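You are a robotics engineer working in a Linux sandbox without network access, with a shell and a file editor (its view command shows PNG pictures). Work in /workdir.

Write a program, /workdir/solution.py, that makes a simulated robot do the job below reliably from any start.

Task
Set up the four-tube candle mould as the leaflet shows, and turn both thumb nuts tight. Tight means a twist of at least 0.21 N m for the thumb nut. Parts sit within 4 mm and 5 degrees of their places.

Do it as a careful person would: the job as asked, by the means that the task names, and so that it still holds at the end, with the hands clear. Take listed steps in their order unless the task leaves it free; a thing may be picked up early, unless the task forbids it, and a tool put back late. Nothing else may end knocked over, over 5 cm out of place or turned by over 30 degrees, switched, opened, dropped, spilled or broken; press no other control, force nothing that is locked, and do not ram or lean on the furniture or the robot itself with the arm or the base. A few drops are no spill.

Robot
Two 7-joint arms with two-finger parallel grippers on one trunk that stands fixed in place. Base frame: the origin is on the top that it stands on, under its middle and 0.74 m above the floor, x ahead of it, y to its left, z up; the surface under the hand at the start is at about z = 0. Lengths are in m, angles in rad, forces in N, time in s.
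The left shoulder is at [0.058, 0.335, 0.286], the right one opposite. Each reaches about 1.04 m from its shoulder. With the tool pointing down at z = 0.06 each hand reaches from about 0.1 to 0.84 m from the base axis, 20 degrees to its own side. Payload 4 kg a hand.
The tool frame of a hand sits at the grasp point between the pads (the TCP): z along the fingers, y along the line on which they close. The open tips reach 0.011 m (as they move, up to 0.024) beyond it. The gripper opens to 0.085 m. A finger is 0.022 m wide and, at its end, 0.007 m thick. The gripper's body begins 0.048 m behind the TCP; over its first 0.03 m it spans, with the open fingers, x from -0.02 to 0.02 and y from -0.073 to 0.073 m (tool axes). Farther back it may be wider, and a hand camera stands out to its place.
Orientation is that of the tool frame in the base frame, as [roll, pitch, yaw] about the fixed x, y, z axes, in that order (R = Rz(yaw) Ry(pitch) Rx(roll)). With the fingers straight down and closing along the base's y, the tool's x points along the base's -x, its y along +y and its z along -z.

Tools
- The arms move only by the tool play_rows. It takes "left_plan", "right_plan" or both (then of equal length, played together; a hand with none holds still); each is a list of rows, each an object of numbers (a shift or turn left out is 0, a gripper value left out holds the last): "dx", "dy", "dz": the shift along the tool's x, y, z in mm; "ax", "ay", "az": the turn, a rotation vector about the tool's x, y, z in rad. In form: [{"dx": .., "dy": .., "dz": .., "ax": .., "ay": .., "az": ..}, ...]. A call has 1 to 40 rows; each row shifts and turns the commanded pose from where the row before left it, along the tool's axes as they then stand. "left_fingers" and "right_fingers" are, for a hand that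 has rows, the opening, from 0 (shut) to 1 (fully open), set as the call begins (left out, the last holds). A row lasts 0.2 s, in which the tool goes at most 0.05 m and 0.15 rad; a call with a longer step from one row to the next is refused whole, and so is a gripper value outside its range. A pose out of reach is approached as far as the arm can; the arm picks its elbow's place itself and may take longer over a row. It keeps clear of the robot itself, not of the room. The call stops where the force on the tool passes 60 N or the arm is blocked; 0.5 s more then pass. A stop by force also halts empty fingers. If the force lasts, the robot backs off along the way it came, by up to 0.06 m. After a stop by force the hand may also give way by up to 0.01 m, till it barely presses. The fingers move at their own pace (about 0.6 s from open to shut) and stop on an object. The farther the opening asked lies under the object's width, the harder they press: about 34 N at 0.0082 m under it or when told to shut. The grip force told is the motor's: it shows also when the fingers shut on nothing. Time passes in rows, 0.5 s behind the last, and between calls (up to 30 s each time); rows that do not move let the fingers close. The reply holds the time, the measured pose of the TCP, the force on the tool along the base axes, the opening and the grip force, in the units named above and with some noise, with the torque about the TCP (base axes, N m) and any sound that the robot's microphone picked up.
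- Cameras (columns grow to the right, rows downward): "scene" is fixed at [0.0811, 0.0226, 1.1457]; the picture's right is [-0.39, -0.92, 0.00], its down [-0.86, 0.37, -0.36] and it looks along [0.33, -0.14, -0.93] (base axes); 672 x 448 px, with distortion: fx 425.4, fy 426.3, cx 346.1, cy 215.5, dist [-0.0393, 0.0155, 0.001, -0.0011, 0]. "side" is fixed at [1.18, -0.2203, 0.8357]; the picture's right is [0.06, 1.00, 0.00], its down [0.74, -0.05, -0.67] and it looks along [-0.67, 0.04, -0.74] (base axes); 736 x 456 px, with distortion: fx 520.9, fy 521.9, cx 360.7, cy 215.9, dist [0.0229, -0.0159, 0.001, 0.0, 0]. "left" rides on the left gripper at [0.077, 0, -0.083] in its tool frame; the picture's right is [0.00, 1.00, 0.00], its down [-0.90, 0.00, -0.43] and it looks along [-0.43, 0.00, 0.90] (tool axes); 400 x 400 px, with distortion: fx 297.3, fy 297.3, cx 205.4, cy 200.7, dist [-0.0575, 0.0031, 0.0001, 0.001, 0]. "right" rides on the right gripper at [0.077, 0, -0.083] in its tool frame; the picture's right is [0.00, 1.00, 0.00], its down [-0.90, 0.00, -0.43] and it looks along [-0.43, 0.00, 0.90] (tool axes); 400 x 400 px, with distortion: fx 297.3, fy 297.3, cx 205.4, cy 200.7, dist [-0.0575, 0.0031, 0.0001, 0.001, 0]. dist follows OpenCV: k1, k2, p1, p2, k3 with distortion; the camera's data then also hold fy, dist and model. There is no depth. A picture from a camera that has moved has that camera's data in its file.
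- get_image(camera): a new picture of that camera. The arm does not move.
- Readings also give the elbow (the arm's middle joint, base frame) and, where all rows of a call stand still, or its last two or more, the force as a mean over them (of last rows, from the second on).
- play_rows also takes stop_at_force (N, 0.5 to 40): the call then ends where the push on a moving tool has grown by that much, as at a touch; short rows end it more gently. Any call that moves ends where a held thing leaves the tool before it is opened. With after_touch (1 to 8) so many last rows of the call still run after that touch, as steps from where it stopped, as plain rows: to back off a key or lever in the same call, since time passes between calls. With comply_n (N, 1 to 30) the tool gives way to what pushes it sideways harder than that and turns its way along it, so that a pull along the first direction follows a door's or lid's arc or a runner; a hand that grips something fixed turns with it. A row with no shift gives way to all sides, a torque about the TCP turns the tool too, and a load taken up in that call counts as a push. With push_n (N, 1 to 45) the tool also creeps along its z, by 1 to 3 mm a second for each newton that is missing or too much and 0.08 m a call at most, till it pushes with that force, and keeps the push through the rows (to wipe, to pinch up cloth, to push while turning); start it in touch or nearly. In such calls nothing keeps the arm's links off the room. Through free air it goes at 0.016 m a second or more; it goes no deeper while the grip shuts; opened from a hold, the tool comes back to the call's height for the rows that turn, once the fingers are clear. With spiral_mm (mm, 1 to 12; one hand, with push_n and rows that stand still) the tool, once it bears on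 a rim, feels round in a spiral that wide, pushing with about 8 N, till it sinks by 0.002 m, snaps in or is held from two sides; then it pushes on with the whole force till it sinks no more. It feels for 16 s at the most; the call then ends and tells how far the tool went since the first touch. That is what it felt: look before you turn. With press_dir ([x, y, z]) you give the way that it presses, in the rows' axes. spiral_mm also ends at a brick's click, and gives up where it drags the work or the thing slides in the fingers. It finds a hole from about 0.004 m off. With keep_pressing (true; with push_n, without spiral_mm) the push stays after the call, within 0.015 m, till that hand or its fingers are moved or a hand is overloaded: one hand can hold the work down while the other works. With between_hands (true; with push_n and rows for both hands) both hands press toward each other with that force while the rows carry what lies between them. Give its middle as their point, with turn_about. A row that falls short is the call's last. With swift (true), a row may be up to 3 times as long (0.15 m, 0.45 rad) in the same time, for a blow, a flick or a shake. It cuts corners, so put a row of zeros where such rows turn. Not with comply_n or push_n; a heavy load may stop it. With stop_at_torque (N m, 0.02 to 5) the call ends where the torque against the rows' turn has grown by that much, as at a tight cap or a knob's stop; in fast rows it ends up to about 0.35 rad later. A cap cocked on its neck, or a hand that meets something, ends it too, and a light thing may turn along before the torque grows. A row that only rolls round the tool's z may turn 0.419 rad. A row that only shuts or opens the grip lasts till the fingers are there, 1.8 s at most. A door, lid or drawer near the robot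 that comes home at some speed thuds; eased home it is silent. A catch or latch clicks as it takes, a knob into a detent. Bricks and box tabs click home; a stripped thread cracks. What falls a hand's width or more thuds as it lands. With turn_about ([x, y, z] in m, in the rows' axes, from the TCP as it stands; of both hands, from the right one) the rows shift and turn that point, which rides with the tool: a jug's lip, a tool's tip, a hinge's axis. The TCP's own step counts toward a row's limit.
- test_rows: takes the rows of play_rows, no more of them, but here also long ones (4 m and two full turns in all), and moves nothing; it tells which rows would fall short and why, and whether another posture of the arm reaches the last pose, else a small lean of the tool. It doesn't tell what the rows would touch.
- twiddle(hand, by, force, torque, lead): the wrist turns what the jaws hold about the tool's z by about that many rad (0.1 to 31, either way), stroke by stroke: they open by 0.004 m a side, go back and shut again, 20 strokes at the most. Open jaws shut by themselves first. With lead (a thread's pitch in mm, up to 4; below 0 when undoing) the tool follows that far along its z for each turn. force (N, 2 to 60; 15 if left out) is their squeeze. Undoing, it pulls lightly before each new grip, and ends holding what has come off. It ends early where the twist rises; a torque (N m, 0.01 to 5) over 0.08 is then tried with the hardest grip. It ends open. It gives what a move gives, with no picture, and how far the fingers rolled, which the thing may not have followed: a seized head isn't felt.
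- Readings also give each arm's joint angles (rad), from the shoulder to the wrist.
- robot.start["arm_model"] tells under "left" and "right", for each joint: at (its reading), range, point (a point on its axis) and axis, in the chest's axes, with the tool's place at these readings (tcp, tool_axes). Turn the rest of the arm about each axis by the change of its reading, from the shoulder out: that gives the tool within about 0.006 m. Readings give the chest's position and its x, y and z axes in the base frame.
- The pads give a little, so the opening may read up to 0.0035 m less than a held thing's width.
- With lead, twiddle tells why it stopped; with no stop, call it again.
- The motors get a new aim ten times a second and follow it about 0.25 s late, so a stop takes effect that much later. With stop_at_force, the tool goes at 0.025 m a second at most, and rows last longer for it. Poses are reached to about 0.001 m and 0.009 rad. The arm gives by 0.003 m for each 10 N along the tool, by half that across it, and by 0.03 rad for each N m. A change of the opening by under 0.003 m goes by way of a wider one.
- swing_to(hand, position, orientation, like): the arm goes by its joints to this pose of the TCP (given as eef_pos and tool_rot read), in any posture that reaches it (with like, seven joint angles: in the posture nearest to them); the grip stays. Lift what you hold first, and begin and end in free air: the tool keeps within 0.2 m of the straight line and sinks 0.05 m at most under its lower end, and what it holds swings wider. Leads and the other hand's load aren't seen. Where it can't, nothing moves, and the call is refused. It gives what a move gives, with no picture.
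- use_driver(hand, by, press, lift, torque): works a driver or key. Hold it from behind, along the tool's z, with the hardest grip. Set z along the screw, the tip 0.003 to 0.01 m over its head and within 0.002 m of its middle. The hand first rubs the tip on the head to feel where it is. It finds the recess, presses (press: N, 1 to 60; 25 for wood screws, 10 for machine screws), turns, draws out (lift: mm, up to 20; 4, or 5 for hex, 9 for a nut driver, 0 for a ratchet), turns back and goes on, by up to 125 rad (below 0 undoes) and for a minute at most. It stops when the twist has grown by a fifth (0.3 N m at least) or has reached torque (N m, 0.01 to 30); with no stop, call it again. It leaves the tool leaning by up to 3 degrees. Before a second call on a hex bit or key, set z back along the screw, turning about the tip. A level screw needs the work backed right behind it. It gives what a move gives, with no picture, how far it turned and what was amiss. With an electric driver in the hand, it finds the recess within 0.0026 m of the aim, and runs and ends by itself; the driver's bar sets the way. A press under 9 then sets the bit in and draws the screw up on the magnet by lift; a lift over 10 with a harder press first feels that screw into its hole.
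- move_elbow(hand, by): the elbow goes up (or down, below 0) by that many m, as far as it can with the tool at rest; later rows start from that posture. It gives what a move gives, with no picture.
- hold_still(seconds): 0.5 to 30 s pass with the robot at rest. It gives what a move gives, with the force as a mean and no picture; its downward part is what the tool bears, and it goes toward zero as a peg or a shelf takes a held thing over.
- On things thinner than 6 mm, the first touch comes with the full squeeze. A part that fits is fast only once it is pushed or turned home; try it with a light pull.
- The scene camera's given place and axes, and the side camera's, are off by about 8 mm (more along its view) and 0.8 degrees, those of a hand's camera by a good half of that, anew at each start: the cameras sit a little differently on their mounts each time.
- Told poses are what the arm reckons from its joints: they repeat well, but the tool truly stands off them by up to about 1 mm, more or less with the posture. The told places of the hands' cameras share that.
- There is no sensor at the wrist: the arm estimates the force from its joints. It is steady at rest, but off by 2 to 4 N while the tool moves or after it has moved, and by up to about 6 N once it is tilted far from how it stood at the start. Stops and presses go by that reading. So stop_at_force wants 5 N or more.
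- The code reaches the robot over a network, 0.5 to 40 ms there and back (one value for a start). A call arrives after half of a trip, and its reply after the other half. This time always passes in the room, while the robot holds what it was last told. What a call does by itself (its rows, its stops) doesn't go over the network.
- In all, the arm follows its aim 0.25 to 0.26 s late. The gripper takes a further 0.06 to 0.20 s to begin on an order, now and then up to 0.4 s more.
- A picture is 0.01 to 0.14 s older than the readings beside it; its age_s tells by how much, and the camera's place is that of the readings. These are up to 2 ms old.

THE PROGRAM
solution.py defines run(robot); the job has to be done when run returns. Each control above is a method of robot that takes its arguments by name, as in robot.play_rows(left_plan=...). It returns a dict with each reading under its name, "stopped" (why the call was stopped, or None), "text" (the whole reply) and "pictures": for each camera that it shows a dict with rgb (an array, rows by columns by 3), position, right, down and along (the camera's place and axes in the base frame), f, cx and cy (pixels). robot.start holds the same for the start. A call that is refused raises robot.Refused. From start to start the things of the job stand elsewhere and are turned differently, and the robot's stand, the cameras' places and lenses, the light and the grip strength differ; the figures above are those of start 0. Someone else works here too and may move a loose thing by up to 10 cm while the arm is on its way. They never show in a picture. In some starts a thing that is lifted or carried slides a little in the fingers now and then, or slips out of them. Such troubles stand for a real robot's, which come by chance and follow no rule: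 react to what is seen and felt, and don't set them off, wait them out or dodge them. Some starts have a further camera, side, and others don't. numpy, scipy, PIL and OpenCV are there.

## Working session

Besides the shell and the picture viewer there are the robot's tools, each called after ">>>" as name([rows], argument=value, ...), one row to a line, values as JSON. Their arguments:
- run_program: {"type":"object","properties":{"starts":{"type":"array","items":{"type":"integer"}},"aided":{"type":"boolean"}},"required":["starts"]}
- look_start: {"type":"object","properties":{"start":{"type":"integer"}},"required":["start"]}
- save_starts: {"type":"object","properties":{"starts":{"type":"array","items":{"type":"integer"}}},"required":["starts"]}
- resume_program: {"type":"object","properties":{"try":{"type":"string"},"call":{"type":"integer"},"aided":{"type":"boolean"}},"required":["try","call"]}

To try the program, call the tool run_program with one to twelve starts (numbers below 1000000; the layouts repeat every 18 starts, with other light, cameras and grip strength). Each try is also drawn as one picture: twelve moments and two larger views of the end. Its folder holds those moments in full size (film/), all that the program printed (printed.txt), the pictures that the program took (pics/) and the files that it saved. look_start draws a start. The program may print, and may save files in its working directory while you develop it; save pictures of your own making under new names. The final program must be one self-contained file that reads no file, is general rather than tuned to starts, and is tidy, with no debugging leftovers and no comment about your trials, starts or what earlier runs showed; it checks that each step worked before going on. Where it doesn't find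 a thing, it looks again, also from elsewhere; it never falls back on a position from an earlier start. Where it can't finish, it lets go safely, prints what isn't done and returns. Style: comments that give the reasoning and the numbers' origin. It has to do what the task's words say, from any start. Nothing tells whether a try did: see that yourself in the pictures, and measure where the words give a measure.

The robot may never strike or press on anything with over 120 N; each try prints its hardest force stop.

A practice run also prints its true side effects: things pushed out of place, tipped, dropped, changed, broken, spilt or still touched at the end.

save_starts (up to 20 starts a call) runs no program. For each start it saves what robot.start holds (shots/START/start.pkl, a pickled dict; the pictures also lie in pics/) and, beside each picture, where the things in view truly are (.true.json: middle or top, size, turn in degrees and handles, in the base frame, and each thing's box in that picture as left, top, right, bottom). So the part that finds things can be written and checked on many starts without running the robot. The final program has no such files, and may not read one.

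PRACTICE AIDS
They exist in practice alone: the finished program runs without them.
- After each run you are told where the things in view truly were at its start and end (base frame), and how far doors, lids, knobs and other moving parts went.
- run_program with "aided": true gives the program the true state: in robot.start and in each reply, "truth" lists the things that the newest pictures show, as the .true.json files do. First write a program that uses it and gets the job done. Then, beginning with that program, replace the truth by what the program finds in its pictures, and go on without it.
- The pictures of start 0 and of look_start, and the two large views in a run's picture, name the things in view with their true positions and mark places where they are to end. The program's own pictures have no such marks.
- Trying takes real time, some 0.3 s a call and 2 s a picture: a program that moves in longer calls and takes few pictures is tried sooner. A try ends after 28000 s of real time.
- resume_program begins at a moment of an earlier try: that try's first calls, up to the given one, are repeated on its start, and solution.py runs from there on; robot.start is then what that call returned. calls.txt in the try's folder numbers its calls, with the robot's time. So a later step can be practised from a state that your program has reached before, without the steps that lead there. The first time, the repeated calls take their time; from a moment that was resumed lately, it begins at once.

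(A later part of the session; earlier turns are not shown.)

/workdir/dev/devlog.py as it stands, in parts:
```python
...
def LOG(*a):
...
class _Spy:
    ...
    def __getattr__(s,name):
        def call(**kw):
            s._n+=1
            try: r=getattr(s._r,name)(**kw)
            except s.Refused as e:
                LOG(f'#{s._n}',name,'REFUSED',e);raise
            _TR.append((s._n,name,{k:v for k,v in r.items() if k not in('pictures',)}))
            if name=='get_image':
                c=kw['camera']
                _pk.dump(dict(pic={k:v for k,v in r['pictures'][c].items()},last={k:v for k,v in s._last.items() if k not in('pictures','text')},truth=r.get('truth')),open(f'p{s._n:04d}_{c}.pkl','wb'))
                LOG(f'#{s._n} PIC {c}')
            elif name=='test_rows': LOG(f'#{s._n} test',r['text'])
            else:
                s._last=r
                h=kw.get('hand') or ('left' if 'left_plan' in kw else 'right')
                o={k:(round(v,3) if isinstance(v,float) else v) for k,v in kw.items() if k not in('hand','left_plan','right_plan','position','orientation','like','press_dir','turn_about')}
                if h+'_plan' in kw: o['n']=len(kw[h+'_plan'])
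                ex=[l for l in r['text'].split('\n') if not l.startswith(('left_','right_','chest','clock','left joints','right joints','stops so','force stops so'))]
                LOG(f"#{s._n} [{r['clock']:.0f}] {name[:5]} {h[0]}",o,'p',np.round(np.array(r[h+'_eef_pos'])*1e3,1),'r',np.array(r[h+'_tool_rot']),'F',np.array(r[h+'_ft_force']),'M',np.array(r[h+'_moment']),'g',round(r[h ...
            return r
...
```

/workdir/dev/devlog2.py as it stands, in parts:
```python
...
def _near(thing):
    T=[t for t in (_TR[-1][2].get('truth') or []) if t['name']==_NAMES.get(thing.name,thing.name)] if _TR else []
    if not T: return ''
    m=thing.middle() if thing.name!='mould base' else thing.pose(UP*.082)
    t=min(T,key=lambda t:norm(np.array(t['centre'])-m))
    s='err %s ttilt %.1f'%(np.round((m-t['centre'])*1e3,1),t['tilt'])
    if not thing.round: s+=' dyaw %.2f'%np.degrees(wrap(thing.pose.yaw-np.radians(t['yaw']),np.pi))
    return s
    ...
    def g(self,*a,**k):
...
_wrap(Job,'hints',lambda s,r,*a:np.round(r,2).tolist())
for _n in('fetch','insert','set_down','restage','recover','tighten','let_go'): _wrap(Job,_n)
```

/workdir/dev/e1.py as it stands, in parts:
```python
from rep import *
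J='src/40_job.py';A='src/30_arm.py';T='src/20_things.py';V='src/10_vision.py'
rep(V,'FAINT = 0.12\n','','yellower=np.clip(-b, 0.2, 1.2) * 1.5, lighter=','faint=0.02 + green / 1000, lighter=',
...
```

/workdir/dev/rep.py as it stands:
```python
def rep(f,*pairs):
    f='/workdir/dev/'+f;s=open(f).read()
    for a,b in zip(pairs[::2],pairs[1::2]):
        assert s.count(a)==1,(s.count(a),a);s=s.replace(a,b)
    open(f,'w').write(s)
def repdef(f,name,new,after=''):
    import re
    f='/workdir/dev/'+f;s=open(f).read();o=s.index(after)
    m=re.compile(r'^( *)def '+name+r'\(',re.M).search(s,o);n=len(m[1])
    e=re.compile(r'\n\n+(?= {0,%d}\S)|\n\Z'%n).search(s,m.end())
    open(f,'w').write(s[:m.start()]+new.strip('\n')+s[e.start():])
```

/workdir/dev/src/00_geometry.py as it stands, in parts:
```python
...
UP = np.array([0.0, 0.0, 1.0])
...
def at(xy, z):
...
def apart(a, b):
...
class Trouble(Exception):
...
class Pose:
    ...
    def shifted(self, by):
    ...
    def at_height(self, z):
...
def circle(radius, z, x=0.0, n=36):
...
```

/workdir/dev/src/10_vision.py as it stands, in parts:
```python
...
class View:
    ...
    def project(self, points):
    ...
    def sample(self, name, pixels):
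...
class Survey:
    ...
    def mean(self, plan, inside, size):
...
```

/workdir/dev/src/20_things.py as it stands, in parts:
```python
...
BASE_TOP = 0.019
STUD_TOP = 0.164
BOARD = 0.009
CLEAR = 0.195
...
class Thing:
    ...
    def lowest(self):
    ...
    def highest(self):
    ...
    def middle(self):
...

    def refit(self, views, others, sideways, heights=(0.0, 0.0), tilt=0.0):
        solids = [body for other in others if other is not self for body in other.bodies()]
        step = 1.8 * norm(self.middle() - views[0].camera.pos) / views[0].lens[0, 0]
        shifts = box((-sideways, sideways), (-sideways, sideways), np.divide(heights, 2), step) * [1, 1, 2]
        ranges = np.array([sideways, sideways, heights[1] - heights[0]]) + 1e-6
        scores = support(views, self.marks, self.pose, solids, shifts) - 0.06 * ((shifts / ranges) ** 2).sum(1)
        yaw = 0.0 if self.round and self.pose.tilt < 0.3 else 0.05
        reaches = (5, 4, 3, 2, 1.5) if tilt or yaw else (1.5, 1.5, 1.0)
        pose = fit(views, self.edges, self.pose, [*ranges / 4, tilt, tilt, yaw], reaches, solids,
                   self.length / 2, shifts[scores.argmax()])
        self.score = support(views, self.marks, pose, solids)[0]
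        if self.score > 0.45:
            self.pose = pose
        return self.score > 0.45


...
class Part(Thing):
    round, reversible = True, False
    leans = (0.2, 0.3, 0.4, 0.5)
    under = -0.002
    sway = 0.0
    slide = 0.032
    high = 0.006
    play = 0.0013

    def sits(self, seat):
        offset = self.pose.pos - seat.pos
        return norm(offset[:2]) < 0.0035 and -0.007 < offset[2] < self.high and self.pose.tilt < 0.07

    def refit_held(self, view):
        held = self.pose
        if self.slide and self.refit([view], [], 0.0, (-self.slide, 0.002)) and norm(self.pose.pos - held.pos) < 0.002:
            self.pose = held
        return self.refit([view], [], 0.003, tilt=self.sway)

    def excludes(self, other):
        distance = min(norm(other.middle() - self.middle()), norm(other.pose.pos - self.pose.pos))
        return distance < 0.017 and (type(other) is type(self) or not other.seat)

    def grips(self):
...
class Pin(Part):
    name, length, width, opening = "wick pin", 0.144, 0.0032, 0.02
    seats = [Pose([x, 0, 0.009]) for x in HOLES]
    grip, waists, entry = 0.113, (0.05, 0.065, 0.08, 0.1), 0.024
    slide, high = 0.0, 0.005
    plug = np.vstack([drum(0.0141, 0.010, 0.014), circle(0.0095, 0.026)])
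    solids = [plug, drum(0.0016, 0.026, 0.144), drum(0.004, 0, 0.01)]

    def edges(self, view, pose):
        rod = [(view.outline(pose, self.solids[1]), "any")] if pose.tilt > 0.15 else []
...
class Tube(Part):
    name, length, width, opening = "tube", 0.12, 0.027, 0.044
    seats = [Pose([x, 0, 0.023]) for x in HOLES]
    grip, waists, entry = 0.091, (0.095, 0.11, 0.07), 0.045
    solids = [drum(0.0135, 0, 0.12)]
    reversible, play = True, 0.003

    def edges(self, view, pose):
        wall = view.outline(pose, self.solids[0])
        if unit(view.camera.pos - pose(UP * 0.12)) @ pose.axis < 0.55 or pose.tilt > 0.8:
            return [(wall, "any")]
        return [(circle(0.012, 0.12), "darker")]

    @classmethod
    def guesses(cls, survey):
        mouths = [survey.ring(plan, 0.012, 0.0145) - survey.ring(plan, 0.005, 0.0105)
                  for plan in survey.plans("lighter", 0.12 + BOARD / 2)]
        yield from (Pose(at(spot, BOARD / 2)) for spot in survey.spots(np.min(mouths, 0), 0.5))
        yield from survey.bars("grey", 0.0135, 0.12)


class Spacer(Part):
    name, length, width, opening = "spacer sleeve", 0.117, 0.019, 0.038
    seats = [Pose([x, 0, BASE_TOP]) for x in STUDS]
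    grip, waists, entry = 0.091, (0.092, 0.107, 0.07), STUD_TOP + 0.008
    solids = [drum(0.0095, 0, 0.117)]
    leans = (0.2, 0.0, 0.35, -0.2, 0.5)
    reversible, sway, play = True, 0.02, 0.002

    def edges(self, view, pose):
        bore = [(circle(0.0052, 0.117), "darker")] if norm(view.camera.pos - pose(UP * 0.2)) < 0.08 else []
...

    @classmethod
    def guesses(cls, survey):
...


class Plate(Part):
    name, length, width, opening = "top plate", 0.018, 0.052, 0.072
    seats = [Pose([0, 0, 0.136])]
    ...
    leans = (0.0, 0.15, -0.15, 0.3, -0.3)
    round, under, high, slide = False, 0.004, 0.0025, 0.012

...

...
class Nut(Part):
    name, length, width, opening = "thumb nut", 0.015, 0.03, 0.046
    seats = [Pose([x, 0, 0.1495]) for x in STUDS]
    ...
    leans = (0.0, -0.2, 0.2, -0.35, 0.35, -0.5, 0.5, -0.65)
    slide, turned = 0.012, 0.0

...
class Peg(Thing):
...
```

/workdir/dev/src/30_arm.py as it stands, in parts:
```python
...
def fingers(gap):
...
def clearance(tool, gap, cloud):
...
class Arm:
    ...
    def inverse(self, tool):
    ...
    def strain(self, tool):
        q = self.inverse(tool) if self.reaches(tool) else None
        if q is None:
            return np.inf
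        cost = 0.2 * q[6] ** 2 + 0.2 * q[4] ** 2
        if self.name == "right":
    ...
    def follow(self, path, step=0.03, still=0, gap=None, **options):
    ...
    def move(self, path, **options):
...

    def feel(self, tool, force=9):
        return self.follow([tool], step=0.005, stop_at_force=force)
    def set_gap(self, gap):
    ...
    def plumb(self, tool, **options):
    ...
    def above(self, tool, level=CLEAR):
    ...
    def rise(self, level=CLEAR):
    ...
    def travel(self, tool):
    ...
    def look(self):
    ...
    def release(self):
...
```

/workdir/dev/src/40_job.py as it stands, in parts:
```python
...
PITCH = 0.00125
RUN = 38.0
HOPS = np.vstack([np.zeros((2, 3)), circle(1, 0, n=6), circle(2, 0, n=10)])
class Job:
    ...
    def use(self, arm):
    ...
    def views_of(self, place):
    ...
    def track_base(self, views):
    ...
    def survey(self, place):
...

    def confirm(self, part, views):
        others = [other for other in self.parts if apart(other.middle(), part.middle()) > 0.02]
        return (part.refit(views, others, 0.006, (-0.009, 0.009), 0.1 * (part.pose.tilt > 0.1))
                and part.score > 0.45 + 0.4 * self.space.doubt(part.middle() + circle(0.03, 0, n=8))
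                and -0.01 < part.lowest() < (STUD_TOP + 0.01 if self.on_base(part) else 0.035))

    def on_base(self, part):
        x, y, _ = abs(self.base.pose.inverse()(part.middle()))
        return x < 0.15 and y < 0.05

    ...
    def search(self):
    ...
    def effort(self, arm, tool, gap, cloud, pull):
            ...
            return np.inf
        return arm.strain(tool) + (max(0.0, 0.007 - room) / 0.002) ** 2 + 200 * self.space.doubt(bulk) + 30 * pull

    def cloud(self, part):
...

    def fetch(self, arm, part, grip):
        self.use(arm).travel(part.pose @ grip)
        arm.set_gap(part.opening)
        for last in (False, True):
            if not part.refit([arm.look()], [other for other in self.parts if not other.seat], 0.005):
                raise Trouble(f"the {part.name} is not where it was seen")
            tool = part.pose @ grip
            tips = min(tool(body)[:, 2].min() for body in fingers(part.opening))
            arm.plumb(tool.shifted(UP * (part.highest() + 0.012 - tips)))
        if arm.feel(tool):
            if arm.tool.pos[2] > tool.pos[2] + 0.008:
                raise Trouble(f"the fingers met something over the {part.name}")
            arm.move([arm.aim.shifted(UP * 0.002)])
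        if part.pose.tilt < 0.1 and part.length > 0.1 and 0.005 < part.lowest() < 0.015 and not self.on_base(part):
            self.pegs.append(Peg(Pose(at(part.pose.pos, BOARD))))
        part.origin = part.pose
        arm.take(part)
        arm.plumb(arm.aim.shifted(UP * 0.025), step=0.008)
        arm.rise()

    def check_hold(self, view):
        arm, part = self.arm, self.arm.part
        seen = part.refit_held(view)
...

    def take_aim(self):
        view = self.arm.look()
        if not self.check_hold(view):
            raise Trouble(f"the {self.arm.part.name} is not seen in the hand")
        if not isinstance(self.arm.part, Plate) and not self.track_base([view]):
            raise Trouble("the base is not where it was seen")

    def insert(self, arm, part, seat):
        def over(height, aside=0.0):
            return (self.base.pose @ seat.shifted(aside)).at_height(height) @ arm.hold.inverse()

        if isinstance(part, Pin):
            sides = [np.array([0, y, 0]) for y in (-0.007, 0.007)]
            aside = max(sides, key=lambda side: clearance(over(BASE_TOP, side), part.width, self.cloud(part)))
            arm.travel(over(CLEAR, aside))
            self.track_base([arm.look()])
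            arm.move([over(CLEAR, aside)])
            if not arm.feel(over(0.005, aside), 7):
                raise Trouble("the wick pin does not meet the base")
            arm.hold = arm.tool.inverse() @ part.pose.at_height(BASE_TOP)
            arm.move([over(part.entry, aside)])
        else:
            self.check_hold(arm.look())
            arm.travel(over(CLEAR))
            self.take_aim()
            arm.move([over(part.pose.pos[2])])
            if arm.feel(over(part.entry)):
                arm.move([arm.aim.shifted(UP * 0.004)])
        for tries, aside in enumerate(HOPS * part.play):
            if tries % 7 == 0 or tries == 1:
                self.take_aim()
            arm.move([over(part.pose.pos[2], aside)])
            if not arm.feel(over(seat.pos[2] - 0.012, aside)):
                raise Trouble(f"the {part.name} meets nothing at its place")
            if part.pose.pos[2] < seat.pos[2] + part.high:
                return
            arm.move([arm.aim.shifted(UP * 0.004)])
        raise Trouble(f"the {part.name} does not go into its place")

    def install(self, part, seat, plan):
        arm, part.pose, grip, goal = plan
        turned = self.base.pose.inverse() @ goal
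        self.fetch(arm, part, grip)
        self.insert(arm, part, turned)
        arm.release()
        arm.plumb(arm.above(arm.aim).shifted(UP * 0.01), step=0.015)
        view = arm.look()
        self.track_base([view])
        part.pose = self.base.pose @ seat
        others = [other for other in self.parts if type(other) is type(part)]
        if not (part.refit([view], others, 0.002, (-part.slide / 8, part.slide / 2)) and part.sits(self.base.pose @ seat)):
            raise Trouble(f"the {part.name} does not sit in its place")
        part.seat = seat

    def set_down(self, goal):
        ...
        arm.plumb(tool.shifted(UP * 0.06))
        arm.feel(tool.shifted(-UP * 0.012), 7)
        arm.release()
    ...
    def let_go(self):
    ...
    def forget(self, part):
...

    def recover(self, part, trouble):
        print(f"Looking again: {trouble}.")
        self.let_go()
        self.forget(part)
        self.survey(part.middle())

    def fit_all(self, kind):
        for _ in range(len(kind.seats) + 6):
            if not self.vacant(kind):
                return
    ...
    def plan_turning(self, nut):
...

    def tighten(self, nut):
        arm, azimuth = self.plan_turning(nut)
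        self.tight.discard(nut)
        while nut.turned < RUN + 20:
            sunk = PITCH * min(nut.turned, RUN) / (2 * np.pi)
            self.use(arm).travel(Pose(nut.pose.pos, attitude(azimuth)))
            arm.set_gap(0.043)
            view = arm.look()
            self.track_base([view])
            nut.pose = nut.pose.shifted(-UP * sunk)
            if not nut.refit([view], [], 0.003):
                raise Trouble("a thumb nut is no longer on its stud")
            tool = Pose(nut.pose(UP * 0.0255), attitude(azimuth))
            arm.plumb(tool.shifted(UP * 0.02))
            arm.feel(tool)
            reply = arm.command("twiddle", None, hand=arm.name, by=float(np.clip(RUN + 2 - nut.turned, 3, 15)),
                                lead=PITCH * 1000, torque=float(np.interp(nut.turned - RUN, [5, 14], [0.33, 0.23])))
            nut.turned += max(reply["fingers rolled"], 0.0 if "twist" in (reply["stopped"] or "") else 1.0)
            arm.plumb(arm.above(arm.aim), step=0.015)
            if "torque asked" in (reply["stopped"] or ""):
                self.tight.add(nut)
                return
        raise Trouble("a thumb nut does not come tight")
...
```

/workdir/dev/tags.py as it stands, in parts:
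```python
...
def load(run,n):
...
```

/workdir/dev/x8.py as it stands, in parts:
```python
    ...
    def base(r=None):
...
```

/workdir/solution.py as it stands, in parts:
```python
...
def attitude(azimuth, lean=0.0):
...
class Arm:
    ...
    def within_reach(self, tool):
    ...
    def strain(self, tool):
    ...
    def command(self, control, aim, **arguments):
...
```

```bash
cd /workdir/runs; grep -v PIC 009_start6/log.txt | cut -c1-230 | head -30; python3 - <<'E'
import pickle
T=pickle.load(open('008_start6/calls.pkl','rb'))
for n,name,r in T:
    if name=='twiddle': print(n,{k:v for k,v in r.items() if k not in('truth',) and not k.startswith(('left','right','chest'))} if n in (19,28) else '', [ (t['centre'],t['yaw'],t['tilt']) for t in r.get('truth') or [] if 'nut' in t['name']])
print([t for t in T[-1][2]['truth'] if 'nut' in t['name']])
E
```

```text
#1 [766] swing l {} p [361.6 -88.7 240.2] r [ 3.14  -0.002 -0.948] F [ 1.4 -0.6 -0.6] M [0.23 0.09 0.05] g 50.4 0.1 q [ 0.93  0.54 -0.02  1.34  0.01  1.26 -0.  ]
#2 [767] play_ l {'n': 4} p [361.9 -88.5 167.3] r [ 3.14  0.   -0.95] F [-0.7 -0.8 -1. ] M [ 0.07 -0.33  0.04] g 50.4 0.1
#3 [779] twidd l {'by': 2, 'lead': 1.25, 'torque': 0.25} p [361.9 -88.3 166.9] r [ 3.14   0.    -0.953] F [3.  0.2 0.7] M [-0.08  0.16  0.14] g 43.9 0.1 q [ 0.92  0.61 -0.03  1.47  0.02  1.06 -0.  ] fingers rolled: 0.0 strokes: 2 
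   TRUTH thumb nut [([0.362, -0.09, 0.149], 0, 112.0)]
   TRUTH mould base [([0.438, 0.0, 0.082], 0, -131.0)]
#6 [800] twidd l {'by': 2, 'lead': 1.25, 'torque': 0.35} p [362.7 -88.9 166.4] r [-3.142 -0.004 -2.044] F [-0.2  1.9 -0.7] M [-0.14 -0.34 -0.2 ] g 43.9 0.0 q [ 0.75  0.64 -0.33  1.46  0.22  1.08  0.93] fingers rolled: 1.1 strokes:
   TRUTH thumb nut [([0.362, -0.09, 0.149], 0, 111.0)]
   TRUTH mould base [([0.438, 0.0, 0.082], 0, -131.0)]
#9 [810] twidd l {'by': 2, 'lead': 1.25, 'torque': 0.5} p [362.7 -89.4 166.3] r [-3.138  0.002  2.241] F [ 1.1 -0.7 -1.7] M [ 0.11 -0.01 -0.07] g 43.9 0.0 q [ 0.46  0.8  -0.91  1.44  0.65  1.21  2.6 ] fingers rolled: 2.007 strokes
   TRUTH thumb nut [([0.362, -0.09, 0.149], 0, 110.0)]
   TRUTH mould base [([0.438, 0.0, 0.082], 0, -131.0)]
#12 [833] twidd l {'by': 2, 'lead': 1.25, 'torque': 0.7} p [362.5 -89.2 166.1] r [-3.14   0.     2.346] F [ 0.9 -0.3  1. ] M [ 0.06 -0.11  0.05] g 43.6 0.1 q [ 0.47  0.79 -0.89  1.45  0.63  1.2   2.5 ] fingers rolled: 2.007 stroke
   TRUTH thumb nut [([0.362, -0.09, 0.149], 0, 110.0)]
   TRUTH mould base [([0.438, 0.0, 0.082], 0, -131.0)]
#15 [863] twidd l {'by': 2, 'lead': 1.25, 'torque': 1.0} p [361.8 -89.5 165.8] r [3.141 0.003 2.442] F [ 1.6 -0.9 -0.7] M [ 0.04 -0.11 -0.01] g 44.6 0.0 q [ 0.48  0.78 -0.87  1.45  0.62  1.19  2.41] fingers rolled: 2.007 strokes: 
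   TRUTH thumb nut [([0.361, -0.09, 0.149], 0, 109.0)]
   TRUTH mould base [([0.438, 0.0, 0.082], 0, -131.0)]
#18 [884] twidd l {'by': 2, 'lead': 1.25, 'torque': 1.5} p [362.5 -89.4 165.9] r [-3.138  0.01   2.569] F [ 1.8 -1.3 -1.6] M [0.17 0.01 0.03] g 44.3 0.0 q [ 0.48  0.77 -0.84  1.46  0.6   1.17  2.3 ] fingers rolled: 2.007 strokes: 
   TRUTH thumb nut [([0.361, -0.09, 0.149], 0, 108.0)]
   TRUTH mould base [([0.438, 0.0, 0.082], 0, -131.0)]
#21 [886] play_ l {'left_fingers': 0.0, 'n': 4} p [362.6 -89.5 165.9] r [-3.138  0.005  2.573] F [ 1.3 -2.  -1.8] M [0.15 0.19 0.3 ] g 29.5 32.6
#22 [887] play_ l {'n': 3} p [362.6 -89.5 165.9] r [-3.14   0.005  2.615] F [ 0.8 -1.8 -1.8] M [0.15 0.09 0.01] g 29.2 32.9
   TRUTH thumb nut [([0.361, -0.09, 0.149], 0, 108.0)]
#24 [888] play_ l {'n': 3} p [362.6 -89.5 165.9] r [-3.138  0.005  2.653] F [ 0.6  0.1 -1.2] M [-0.07  0.13  0.04] g 29.2 32.7
   TRUTH thumb nut [([0.361, -0.09, 0.149], 0, 109.0)]
#26 [890] play_ l {'n': 3} p [362.6 -89.4 165.8] r [-3.138  0.006  2.688] F [ 1.1  0.2 -0.7] M [-0.14  0.2  -0.28] g 28.8 32.7
   TRUTH thumb nut [([0.361, -0.09, 0.149], 0, 109.0)]
#28 [891] play_ l {'n': 3} p [362.5 -89.4 165.8] r [-3.138  0.006  2.723] F [ 1.8  1.7 -2.4] M [-0.38  0.17 -0.35] g 29.2 33.0
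   TRUTH thumb nut [([0.361, -0.09, 0.149], 0, 109.0)]
#30 [892] play_ l {'n': 3} p [362.5 -89.3 165.8] r [-3.138  0.005  2.763] F [ 3.4  1.8 -0.3] M [-0.05  0.25 -0.38] g 29.2 33.1Traceback (most recent call last):
  File "<stdin>", line 2, in <module>
FileNotFoundError: [Errno 2] No such file or directory: '008_start6/calls.pkl'
```

```bash
cd /workdir/dev; cat > e2.py <<'E'
from rep import *
repdef('src/30_arm.py','take','''
    def take(self, part, grip):
        self.set_gap(0.0)
        miss = self.tool.inverse()((part.pose @ grip).pos)
        self.part, self.hold = part, Pose(miss * [1, 0, 1]) @ grip.inverse()
        self.follow([], still=1)
''')
rep('src/30_arm.py','''        if q is None:
            return np.inf
        cost =''','''        if q is None or max(abs(q[4]), abs(q[6])) > 2.75:
            return np.inf
        cost =''')
repdef('src/40_job.py','fetch','''
    def fetch(self, arm, part, grip):
        self.use(arm).travel(part.pose @ grip)
        arm.set_gap(part.opening)
        for _ in range(2):
            seen = part.refit([arm.look()], [other for other in self.parts if not other.seat], 0.005)
            tool = part.pose @ grip
            tips = min(tool(body)[:, 2].min() for body in fingers(part.opening))
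            arm.plumb(tool.shifted(UP * (part.highest() + 0.012 - tips)))
        if not seen:
            raise Trouble(f"the {part.name} is not where it was seen")
        if arm.feel(tool):
            if arm.tool.pos[2] > tool.pos[2] + 0.008:
                raise Trouble(f"the fingers met something over the {part.name}")
            arm.move([arm.aim.shifted(UP * 0.002)])
        if part.pose.tilt < 0.1 and part.length > 0.1 and 0.005 < part.lowest() < 0.015 and not self.on_base(part):
            self.pegs.append(Peg(Pose(at(part.pose.pos, BOARD))))
        part.origin = part.pose
        arm.take(part, grip)
        arm.plumb(arm.aim.shifted(UP * 0.025), step=0.008)
        arm.rise()
''')
repdef('src/40_job.py','take_aim','''
    def take_aim(self):
        view = self.arm.look()
        if self.arm.part.slim and not self.track_base([view]):
            raise Trouble("the base is not where it was seen")
        return self.check_hold(view)
''')
repdef('src/40_job.py','insert','''
    def insert(self, arm, part, seat):
        def over(height, aside=0.0):
            return (self.base.pose @ seat.shifted(aside)).at_height(height) @ arm.hold.inverse()

        if isinstance(part, Pin):
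            sides = [np.array([0, y, 0]) for y in (-0.007, 0.007)]
            aside = max(sides, key=lambda side: clearance(over(BASE_TOP, side), part.width, self.cloud(part)))
            arm.travel(over(CLEAR, aside))
            self.track_base([arm.look()])
            arm.move([over(CLEAR, aside)])
            if not arm.feel(over(0.005, aside)):
                raise Trouble("the wick pin does not meet the base")
            arm.hold = arm.tool.inverse() @ part.pose.at_height(BASE_TOP)
            arm.move([over(part.entry, aside)])
        else:
            self.check_hold(arm.look())
            arm.travel(over(CLEAR))
            self.take_aim()
            arm.move([over(part.pose.pos[2])])
            if arm.feel(over(part.entry)):
                arm.move([arm.aim.shifted(UP * 0.008)])
        for tries, aside in enumerate(HOPS * part.play):
            if tries in (0, 1, 8) and not self.take_aim() and tries == 8:
                raise Trouble(f"the {part.name} is not seen in the hand")
            arm.move([over((arm.aim @ arm.hold).pos[2], aside)])
            if not arm.feel(over(seat.pos[2] - part.high - 0.008, aside), part.push):
                raise Trouble(f"the {part.name} meets nothing at its place")
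            if part.pose.pos[2] < seat.pos[2] + part.high:
                return
            arm.move([arm.aim.shifted(UP * 0.008)])
        raise Trouble(f"the {part.name} does not go into its place")
''')
repdef('src/40_job.py','install','''
    def install(self, part, seat, plan):
        arm, part.pose, grip, goal = plan
        turned = self.base.pose.inverse() @ goal
        self.fetch(arm, part, grip)
        self.insert(arm, part, turned)
        arm.release()
        arm.plumb(arm.above(arm.aim), step=0.015)
        views = self.views_of(part.pose.pos)
        self.track_base(views)
        part.pose = self.base.pose @ seat
        if not (self.confirm(part, views) and part.sits(self.base.pose @ seat)):
            raise Trouble(f"the {part.name} does not sit in its place")
        part.seat = seat
''')
rep('src/30_arm.py','def feel(self, tool, force=9)','def feel(self, tool, force=7)')
rep('src/40_job.py','arm.feel(tool.shifted(-UP * 0.012), 7)','arm.feel(tool.shifted(-UP * 0.012))')
E
python3 e2.py; grep -n "views_of" src/40_job.py; export OMP_NUM_THREADS=1; python3 st.py 017; cat t19.py
```

```text
58:    def views_of(self, place):
69:            for view in self.overview() if place is None else self.views_of(place):
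112:        views = self.views_of(place)
279:        views = self.views_of(part.pose.pos)
mould base    track_base 297 q [0.   0.86 0.91] xy [0.7 1.5 7.6] z [0. 0. 0.] tilt 0.0
spacer sleeve check_hold  48 q [0.59 0.68 0.89] xy [0.7 1.8 3. ] z [-13.4  -1.4   4.6] tilt 2.0
spacer sleeve fetch       30 q [0.83 0.88 0.95] xy [0.5 0.8 1. ] z [-2.8 -0.9  0.2] tilt 0.0
spacer sleeve install     12 q [0.55 0.56 0.73] xy [0.5 0.8 1.4] z [-2.3 -1.2  0.1] tilt 0.0
thumb nut     check_hold  72 q [0.34 0.41 0.51] xy [ 2.7  5.1 23.6] z [-9.3  0.3  4.8] tilt 3.0
thumb nut     fetch       72 q [0.2  0.25 0.61] xy [0.6 1.1 2.4] z [-1.7 -0.5  2.4] tilt 0.0
thumb nut     install      6 q [0.55 0.56 0.59] xy [2.8 4.3 4.7] z [1.  2.8 7.3] tilt 0.0
thumb nut     tighten      1 q [0.44 0.44 0.44] xy [2.1 2.1 2.1] z [0. 0. 0.] tilt 0.0
top plate     check_hold  25 q [0.55 0.6  0.77] xy [0.5 0.9 1.1] z [-1.9  0.1  1.3] tilt 1.0
top plate     fetch       14 q [0.67 0.73 0.86] xy [0.5 1.3 1.8] z [0.1 0.7 2.1] tilt 0.0
top plate     install      6 q [0.72 0.72 0.77] xy [2.2 3.5 3.9] z [-2.5 -0.4  1. ] tilt 0.0
tube          check_hold  81 q [0.44 0.7  0.84] xy [1.2 2.1 4.3] z [-6.1  1.5  5.5] tilt 1.0
tube          fetch       54 q [0.72 0.8  0.9 ] xy [0.7 1.1 1.6] z [-0.1  0.2  3.2] tilt 0.0
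tube          install     23 q [0.92 0.93 0.96] xy [1.9 2.5 2.9] z [-12.3  -7.2  -0.2] tilt 0.0
wick pin      check_hold  27 q [0.15 0.68 0.78] xy [0.9 2.  3.5] z [-0.4  0.   0.6] tilt 3.0
wick pin      fetch       52 q [0.74 0.8  0.85] xy [0.6 1.1 3. ] z [-0.8  2.4  7.8] tilt 0.0
wick pin      install     24 q [0.69 0.77 0.84] xy [0.9 1.5 1.7] z [0. 0. 0.] tilt 0.0
# replay the surveys of runs
from lib import *
def replay(run,p,N,verbose=False):
    j=job_at(run,N[0]);j.parts=[q for q in j.parts if q.seat];V=[hview(run,n) for n in N];j.views_of=lambda p:V;log=[]
    ad=j.confirm
    def confirm(part,views):
        part.score=-1;r=ad(part,views);log.append(part);return r
    j.confirm=confirm;j.survey(p);return j,V,log
if __name__=='__main__':
  G={}
  for run in sorted(os.path.basename(r) for a in sys.argv[1:] for r in glob.glob('../runs/'+a+'*')):
    last=None
    for p,N in surveys(run):
        j,V,log=replay(run,p,N);T=[t for t in V[1].truth if t['name'] in KIND and t['name']!='mould base'];hit=set()
        for q in log+[q for q in j.parts if q not in log]:
            c=[(norm(q.middle()-t['centre']),k) for k,t in enumerate(T) if KIND[t['name']] is type(q)];d,k=min(c,default=(1,0))
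            dt=abs(np.degrees(q.pose.tilt)-T[k]['tilt']) if c else 99;dt=min(dt,abs(180-np.degrees(q.pose.tilt)-T[k]['tilt'])) if c else 99
            ok=d<.009 and dt<10
            if q in j.parts:
                if ok:
                    hit.add(k)
                    if q in log: G.setdefault((q.name,q.pose.tilt>.1),[]).append([q.score,*(q.middle()-T[k]['centre'])*1e3,dt])
                else: print(run,N,'FALSE',q.name,q.middle()*1e3,'tilt %.0f q %.2f d %.0f doubt %.2f'%(np.degrees(q.pose.tilt),getattr(q,'score',-1),d*1e3,j.space.doubt(q.middle()+circle(.03,0,n=8))))
            elif not ok and q.score>.38 and not any(apart(o.pose.pos,q.pose.pos)<.012 and o.score>q.score for o in j.parts if hasattr(o,'score')): G.setdefault(('near miss '+q.name,q.pose.tilt>.1),[]).append([q.score,0,0,0,0])
        for k,t in enumerate(T):
            if k not in hit and apart(t['centre'],p)<.2 and all(v.shows(v.project(t['centre'])) for v in V):
                print(run,N,'MISSED',t['name'],t['centre'],t['tilt'],[(q.name[:5],round(float(q.score),2),round(np.degrees(q.pose.tilt))) for q in log if min(apart(q.middle(),t['centre']),apart(q.pose.pos,t['centre']))<.03])
  for k,g in sorted(G.items()): g=np.array(g);print(k[0],'lying' if k[1] else '',len(g),'q',np.percentile(g[:,0],[0,10,50,100]),g[:,1:].mean(0),g[:,1:].std(0))
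```

```bash
cd /workdir/dev; cat > e2.py <<'E'
from rep import *
rep('src/20_things.py',
'''    high = 0.006
    play = 0.0013
''','''    high = 0.006
    play = 0.0013
    push = 7
    least = 0.45
    slim = True

    def tint(self, views):
        points = self.pose(self.solids[0] * [0.7, 0.7, 1])
        return max(view.sample(self.colour, view.project(points)).mean() for view in views)
''',
'-0.007 < offset[2] < self.high and','-0.007 < offset[2] < min(self.high, 0.006) and',
'''name, length, width, opening = "wick pin", 0.144''','''name, colour, length, width, opening = "wick pin", "brass", 0.144''',
'''name, length, width, opening = "tube", 0''','''name, colour, length, width, opening = "tube", "grey", 0''',
'''name, length, width, opening = "spacer sleeve", 0''','''name, colour, length, width, opening = "spacer sleeve", "black", 0''',
'''name, length, width, opening = "top plate", 0''','''name, colour, length, width, opening = "top plate", "red", 0''',
'''name, length, width, opening = "thumb nut", 0''','''name, colour, length, width, opening = "thumb nut", "brass", 0''',
'reversible, sway, play = True, 0.02, 0.002','reversible, sway, play, high, least = True, 0.02, 0.002, 0.012, 0.7',
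'round, under, high, slide = False, 0.004, 0.0025, 0.012','round, slim, under, high, slide, play, push = False, False, 0.004, 0.0035, 0.012, 0.001, 12',
'slide, turned = 0.012, 0.0','slim, slide, turned = False, 0.012, 0.0',
)
repdef('src/40_job.py','confirm','''
    def confirm(self, part, views):
        others = [other for other in self.parts if apart(other.middle(), part.middle()) > 0.02]
        if not (views and part.refit(views, others, 0.006, (-0.009, 0.009), 0.1 * (part.pose.tilt > 0.1))):
            return False
        doubt = self.space.doubt(part.middle() + circle(0.03, 0, n=8))
        return (doubt < 0.7 and part.score > part.least + 0.3 * doubt and part.tint(views) > 0.0
                and -0.006 < part.lowest() < (STUD_TOP + 0.01 if self.on_base(part) else 0.035))
''')
rep('t19.py',"append([q.score,*(q.middle()-T[k]['centre'])*1e3,dt])","append([q.score,*(q.middle()-T[k]['centre'])*1e3,dt,q.tint(V)])",
"append([q.score,0,0,0,0])","append([q.score,0,0,0,0,q.tint(V)])",
"g[:,1:].std(0))","g[:,1:].std(0),'tint',np.percentile(g[:,-1],[0,10,50,100]))",
"'tilt %.0f q %.2f d %.0f doubt %.2f'%(","'tint %.2f low %.3f tilt %.0f q %.2f d %.0f doubt %.2f'%(q.tint(V),q.lowest(),")
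E
python3 e2.py; export OMP_NUM_THREADS=1; time python3 t19.py 017
```

```text
017_start198 [78, 80, 82] MISSED mould tube [0.677, -0.349, 0.069] 0 []
017_start198 [230, 232, 234] MISSED mould tube [0.583, 0.043, 0.032] 90 [('tube', 0.14, 0), ('tube', 0.09, 0)]
017_start198 [256, 258, 260] FALSE tube [582.34  55.4   15.29] tint 0.89 low -0.002 tilt 86 q 0.48 d 21 doubt 0.00
017_start198 [256, 258, 260] MISSED mould tube [0.583, 0.043, 0.032] 90 [('tube', 0.48, 86)]
017_start198 [269, 271, 273] MISSED mould tube [0.583, 0.043, 0.032] 90 []
near miss spacer sleeve lying 20 q [0.39 0.39 0.46 0.64] [0.   0.   0.   0.   0.58] [0.  0.  0.  0.  0.1] tint [0.43 0.48 0.56 0.79]
near miss thumb nut  2 q [0.5  0.51 0.53 0.55] [0. 0. 0. 0. 0.] [0. 0. 0. 0. 0.] tint [0. 0. 0. 0.]
near miss tube  8 q [0.48 0.48 0.71 0.89] [0.   0.   0.   0.   0.79] [0.   0.   0.   0.   0.05] tint [0.73 0.73 0.8  0.87]
near miss tube lying 41 q [0.38 0.4  0.46 0.57] [0.   0.   0.   0.   0.96] [0.   0.   0.   0.   0.04] tint [0.85 0.91 0.96 1.  ]
spacer sleeve  18 q [0.92 0.94 0.96 0.98] [-0.08  0.48 -0.72  0.    1.  ] [0.68 0.46 0.7  0.   0.  ] tint [0.99 0.99 1.   1.  ]
thumb nut  86 q [0.52 0.69 0.8  0.94] [0.35 0.36 0.02 0.   0.99] [0.71 0.72 1.09 0.   0.02] tint [0.82 0.98 1.   1.  ]
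top plate  18 q [0.88 0.89 0.96 0.97] [0.04 0.44 1.25 0.   0.75] [0.82 0.38 0.82 0.   0.03] tint [0.7  0.71 0.77 0.81]
tube  46 q [0.57 0.78 0.88 0.94] [0.28 0.13 1.12 0.   0.39] [0.58 0.53 1.2  0.   0.11] tint [0.24 0.25 0.38 0.72]
tube lying 2 q [0.48 0.49 0.53 0.58] [-0.75 -1.72 -4.94  0.89  0.95] [0.6  1.02 2.44 0.05 0.01] tint [0.94 0.94 0.95 0.96]
wick pin  31 q [0.55 0.81 0.86 0.92] [0.38 0.22 2.92 0.   0.98] [0.67 0.67 1.9  0.   0.02] tint [0.94 0.96 0.99 1.  ]
real	1m6.096s
user	1m4.615s
sys	0m1.769s
```

```bash
cd /workdir/dev; cat > e2.py <<'E'
from rep import *
rep('src/40_job.py','part.tint(views) > 0.0','part.tint(views) > 0.15','0.006, (-0.009, 0.009), 0.1','0.006, (-0.01, 0.009), 0.1',
'if not (views and part.refit(views, others, 0.006, (-0.01, 0.009), 0.1 * (part.pose.tilt > 0.1))):','if not part.refit(views, others, 0.006, (-0.01, 0.009), 0.1 * (part.pose.tilt > 0.1)):')
rep('src/20_things.py','-0.007 < offset[2] <','-0.012 < offset[2] <',
'''tilt=0.0):
        solids =''','''tilt=0.0):
        if not views:
            return False
        solids =''')
repdef('src/40_job.py','install','''
    def inspect(self, part, seat):
        views = self.views_of(self.base.pose(seat.pos / 2))
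        self.track_base(views)
        part.pose = self.base.pose @ seat
        if not (self.confirm(part, views) and part.sits(self.base.pose @ seat)):
            raise Trouble(f"the {part.name} does not sit in its place")

    def install(self, part, seat, plan):
        arm, part.pose, grip, goal = plan
        turned = self.base.pose.inverse() @ goal
        self.fetch(arm, part, grip)
        self.insert(arm, part, turned)
        arm.release()
        arm.plumb(arm.above(arm.aim), step=0.015)
        self.inspect(part, seat)
        part.seat = seat
''')
repdef('src/40_job.py','tighten','''
    def tighten(self, nut):
        self.tight.discard(nut)
        while nut.turned < RUN + 20:
            self.inspect(nut, nut.seat)
            arm, azimuth = self.plan_turning(nut)
            self.use(arm).travel(Pose(nut.pose.pos, attitude(azimuth)))
            arm.set_gap(0.043)
            if not nut.refit([arm.look()], [], 0.003):
                raise Trouble("the thumb nut is not where it was seen")
            tool = Pose(nut.pose(UP * 0.0255), attitude(azimuth))
            arm.plumb(tool.shifted(UP * 0.02))
            arm.feel(tool)
            reply = arm.command("twiddle", None, hand=arm.name, by=float(np.clip(RUN + 2 - nut.turned, 3, 15)),
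                                lead=PITCH * 1000, torque=float(np.interp(nut.turned - RUN, [5, 14], [0.33, 0.23])))
            nut.turned += max(reply["fingers rolled"], 0.0 if "twist" in (reply["stopped"] or "") else 1.0)
            arm.plumb(arm.above(arm.aim), step=0.015)
            if "torque asked" in (reply["stopped"] or ""):
                self.tight.add(nut)
                return
        raise Trouble("a thumb nut does not come tight")
''')
repdef('src/40_job.py','recover','''
    def recover(self, part, trouble):
        print(f"Looking again: {trouble}.")
        self.let_go()
        self.forget(part)
        self.survey(part.middle())
        if apart(part.middle(), self.base.pose.pos) > 0.2:
            self.survey(self.base.pose.pos)
''')
rep('src/40_job.py','''        return arm.strain(tool) + (max''','''        strain = max(arm.strain(tool), arm.strain(arm.within_reach(tool.at_height(0.42))))
        return strain + (max''')
rep('devlog2.py',"'recover','tighten'","'recover','inspect','tighten'")
E
python3 e2.py; ./build; python3 - <<'E'
import pickle,glob
T=pickle.load(open(sorted(glob.glob('/workdir/runs/017*/calls.pkl'))[0],'rb'))
print([k for k in T[3][2]])
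E
grep -n "rolled" /workdir/runs/008_start6/solution.py /workdir/runs/010_start6/solution.py /workdir/dev/x*.py | head
```

```text
['stopped', 'text', 'taken', 'truth']
```

```bash
cd /workdir/dev; cat > e2.py <<'E'
from rep import *
rep('devlog.py',"""            if name=='get_image':
""","""            if name=='twiddle':
                LOG('KEYS',{k:v for k,v in r.items() if not k.startswith(('left','right','chest','text','truth','pictures'))})
                if 'fingers rolled' not in r:
                    import re as _re;r['fingers rolled']=float(_re.search(r'fingers rolled: (\\S+)',r['text'])[1])
            if name=='get_image':
""")
rep('devlog2.py',"    if not thing.round:","    if thing.name=='thumb nut': s+=' z %.0f yaw %.0f'%(t['centre'][2]*1e3,t['yaw'])\n    if not thing.round:")
E
python3 e2.py; ./build
```

```text
(no output)
```

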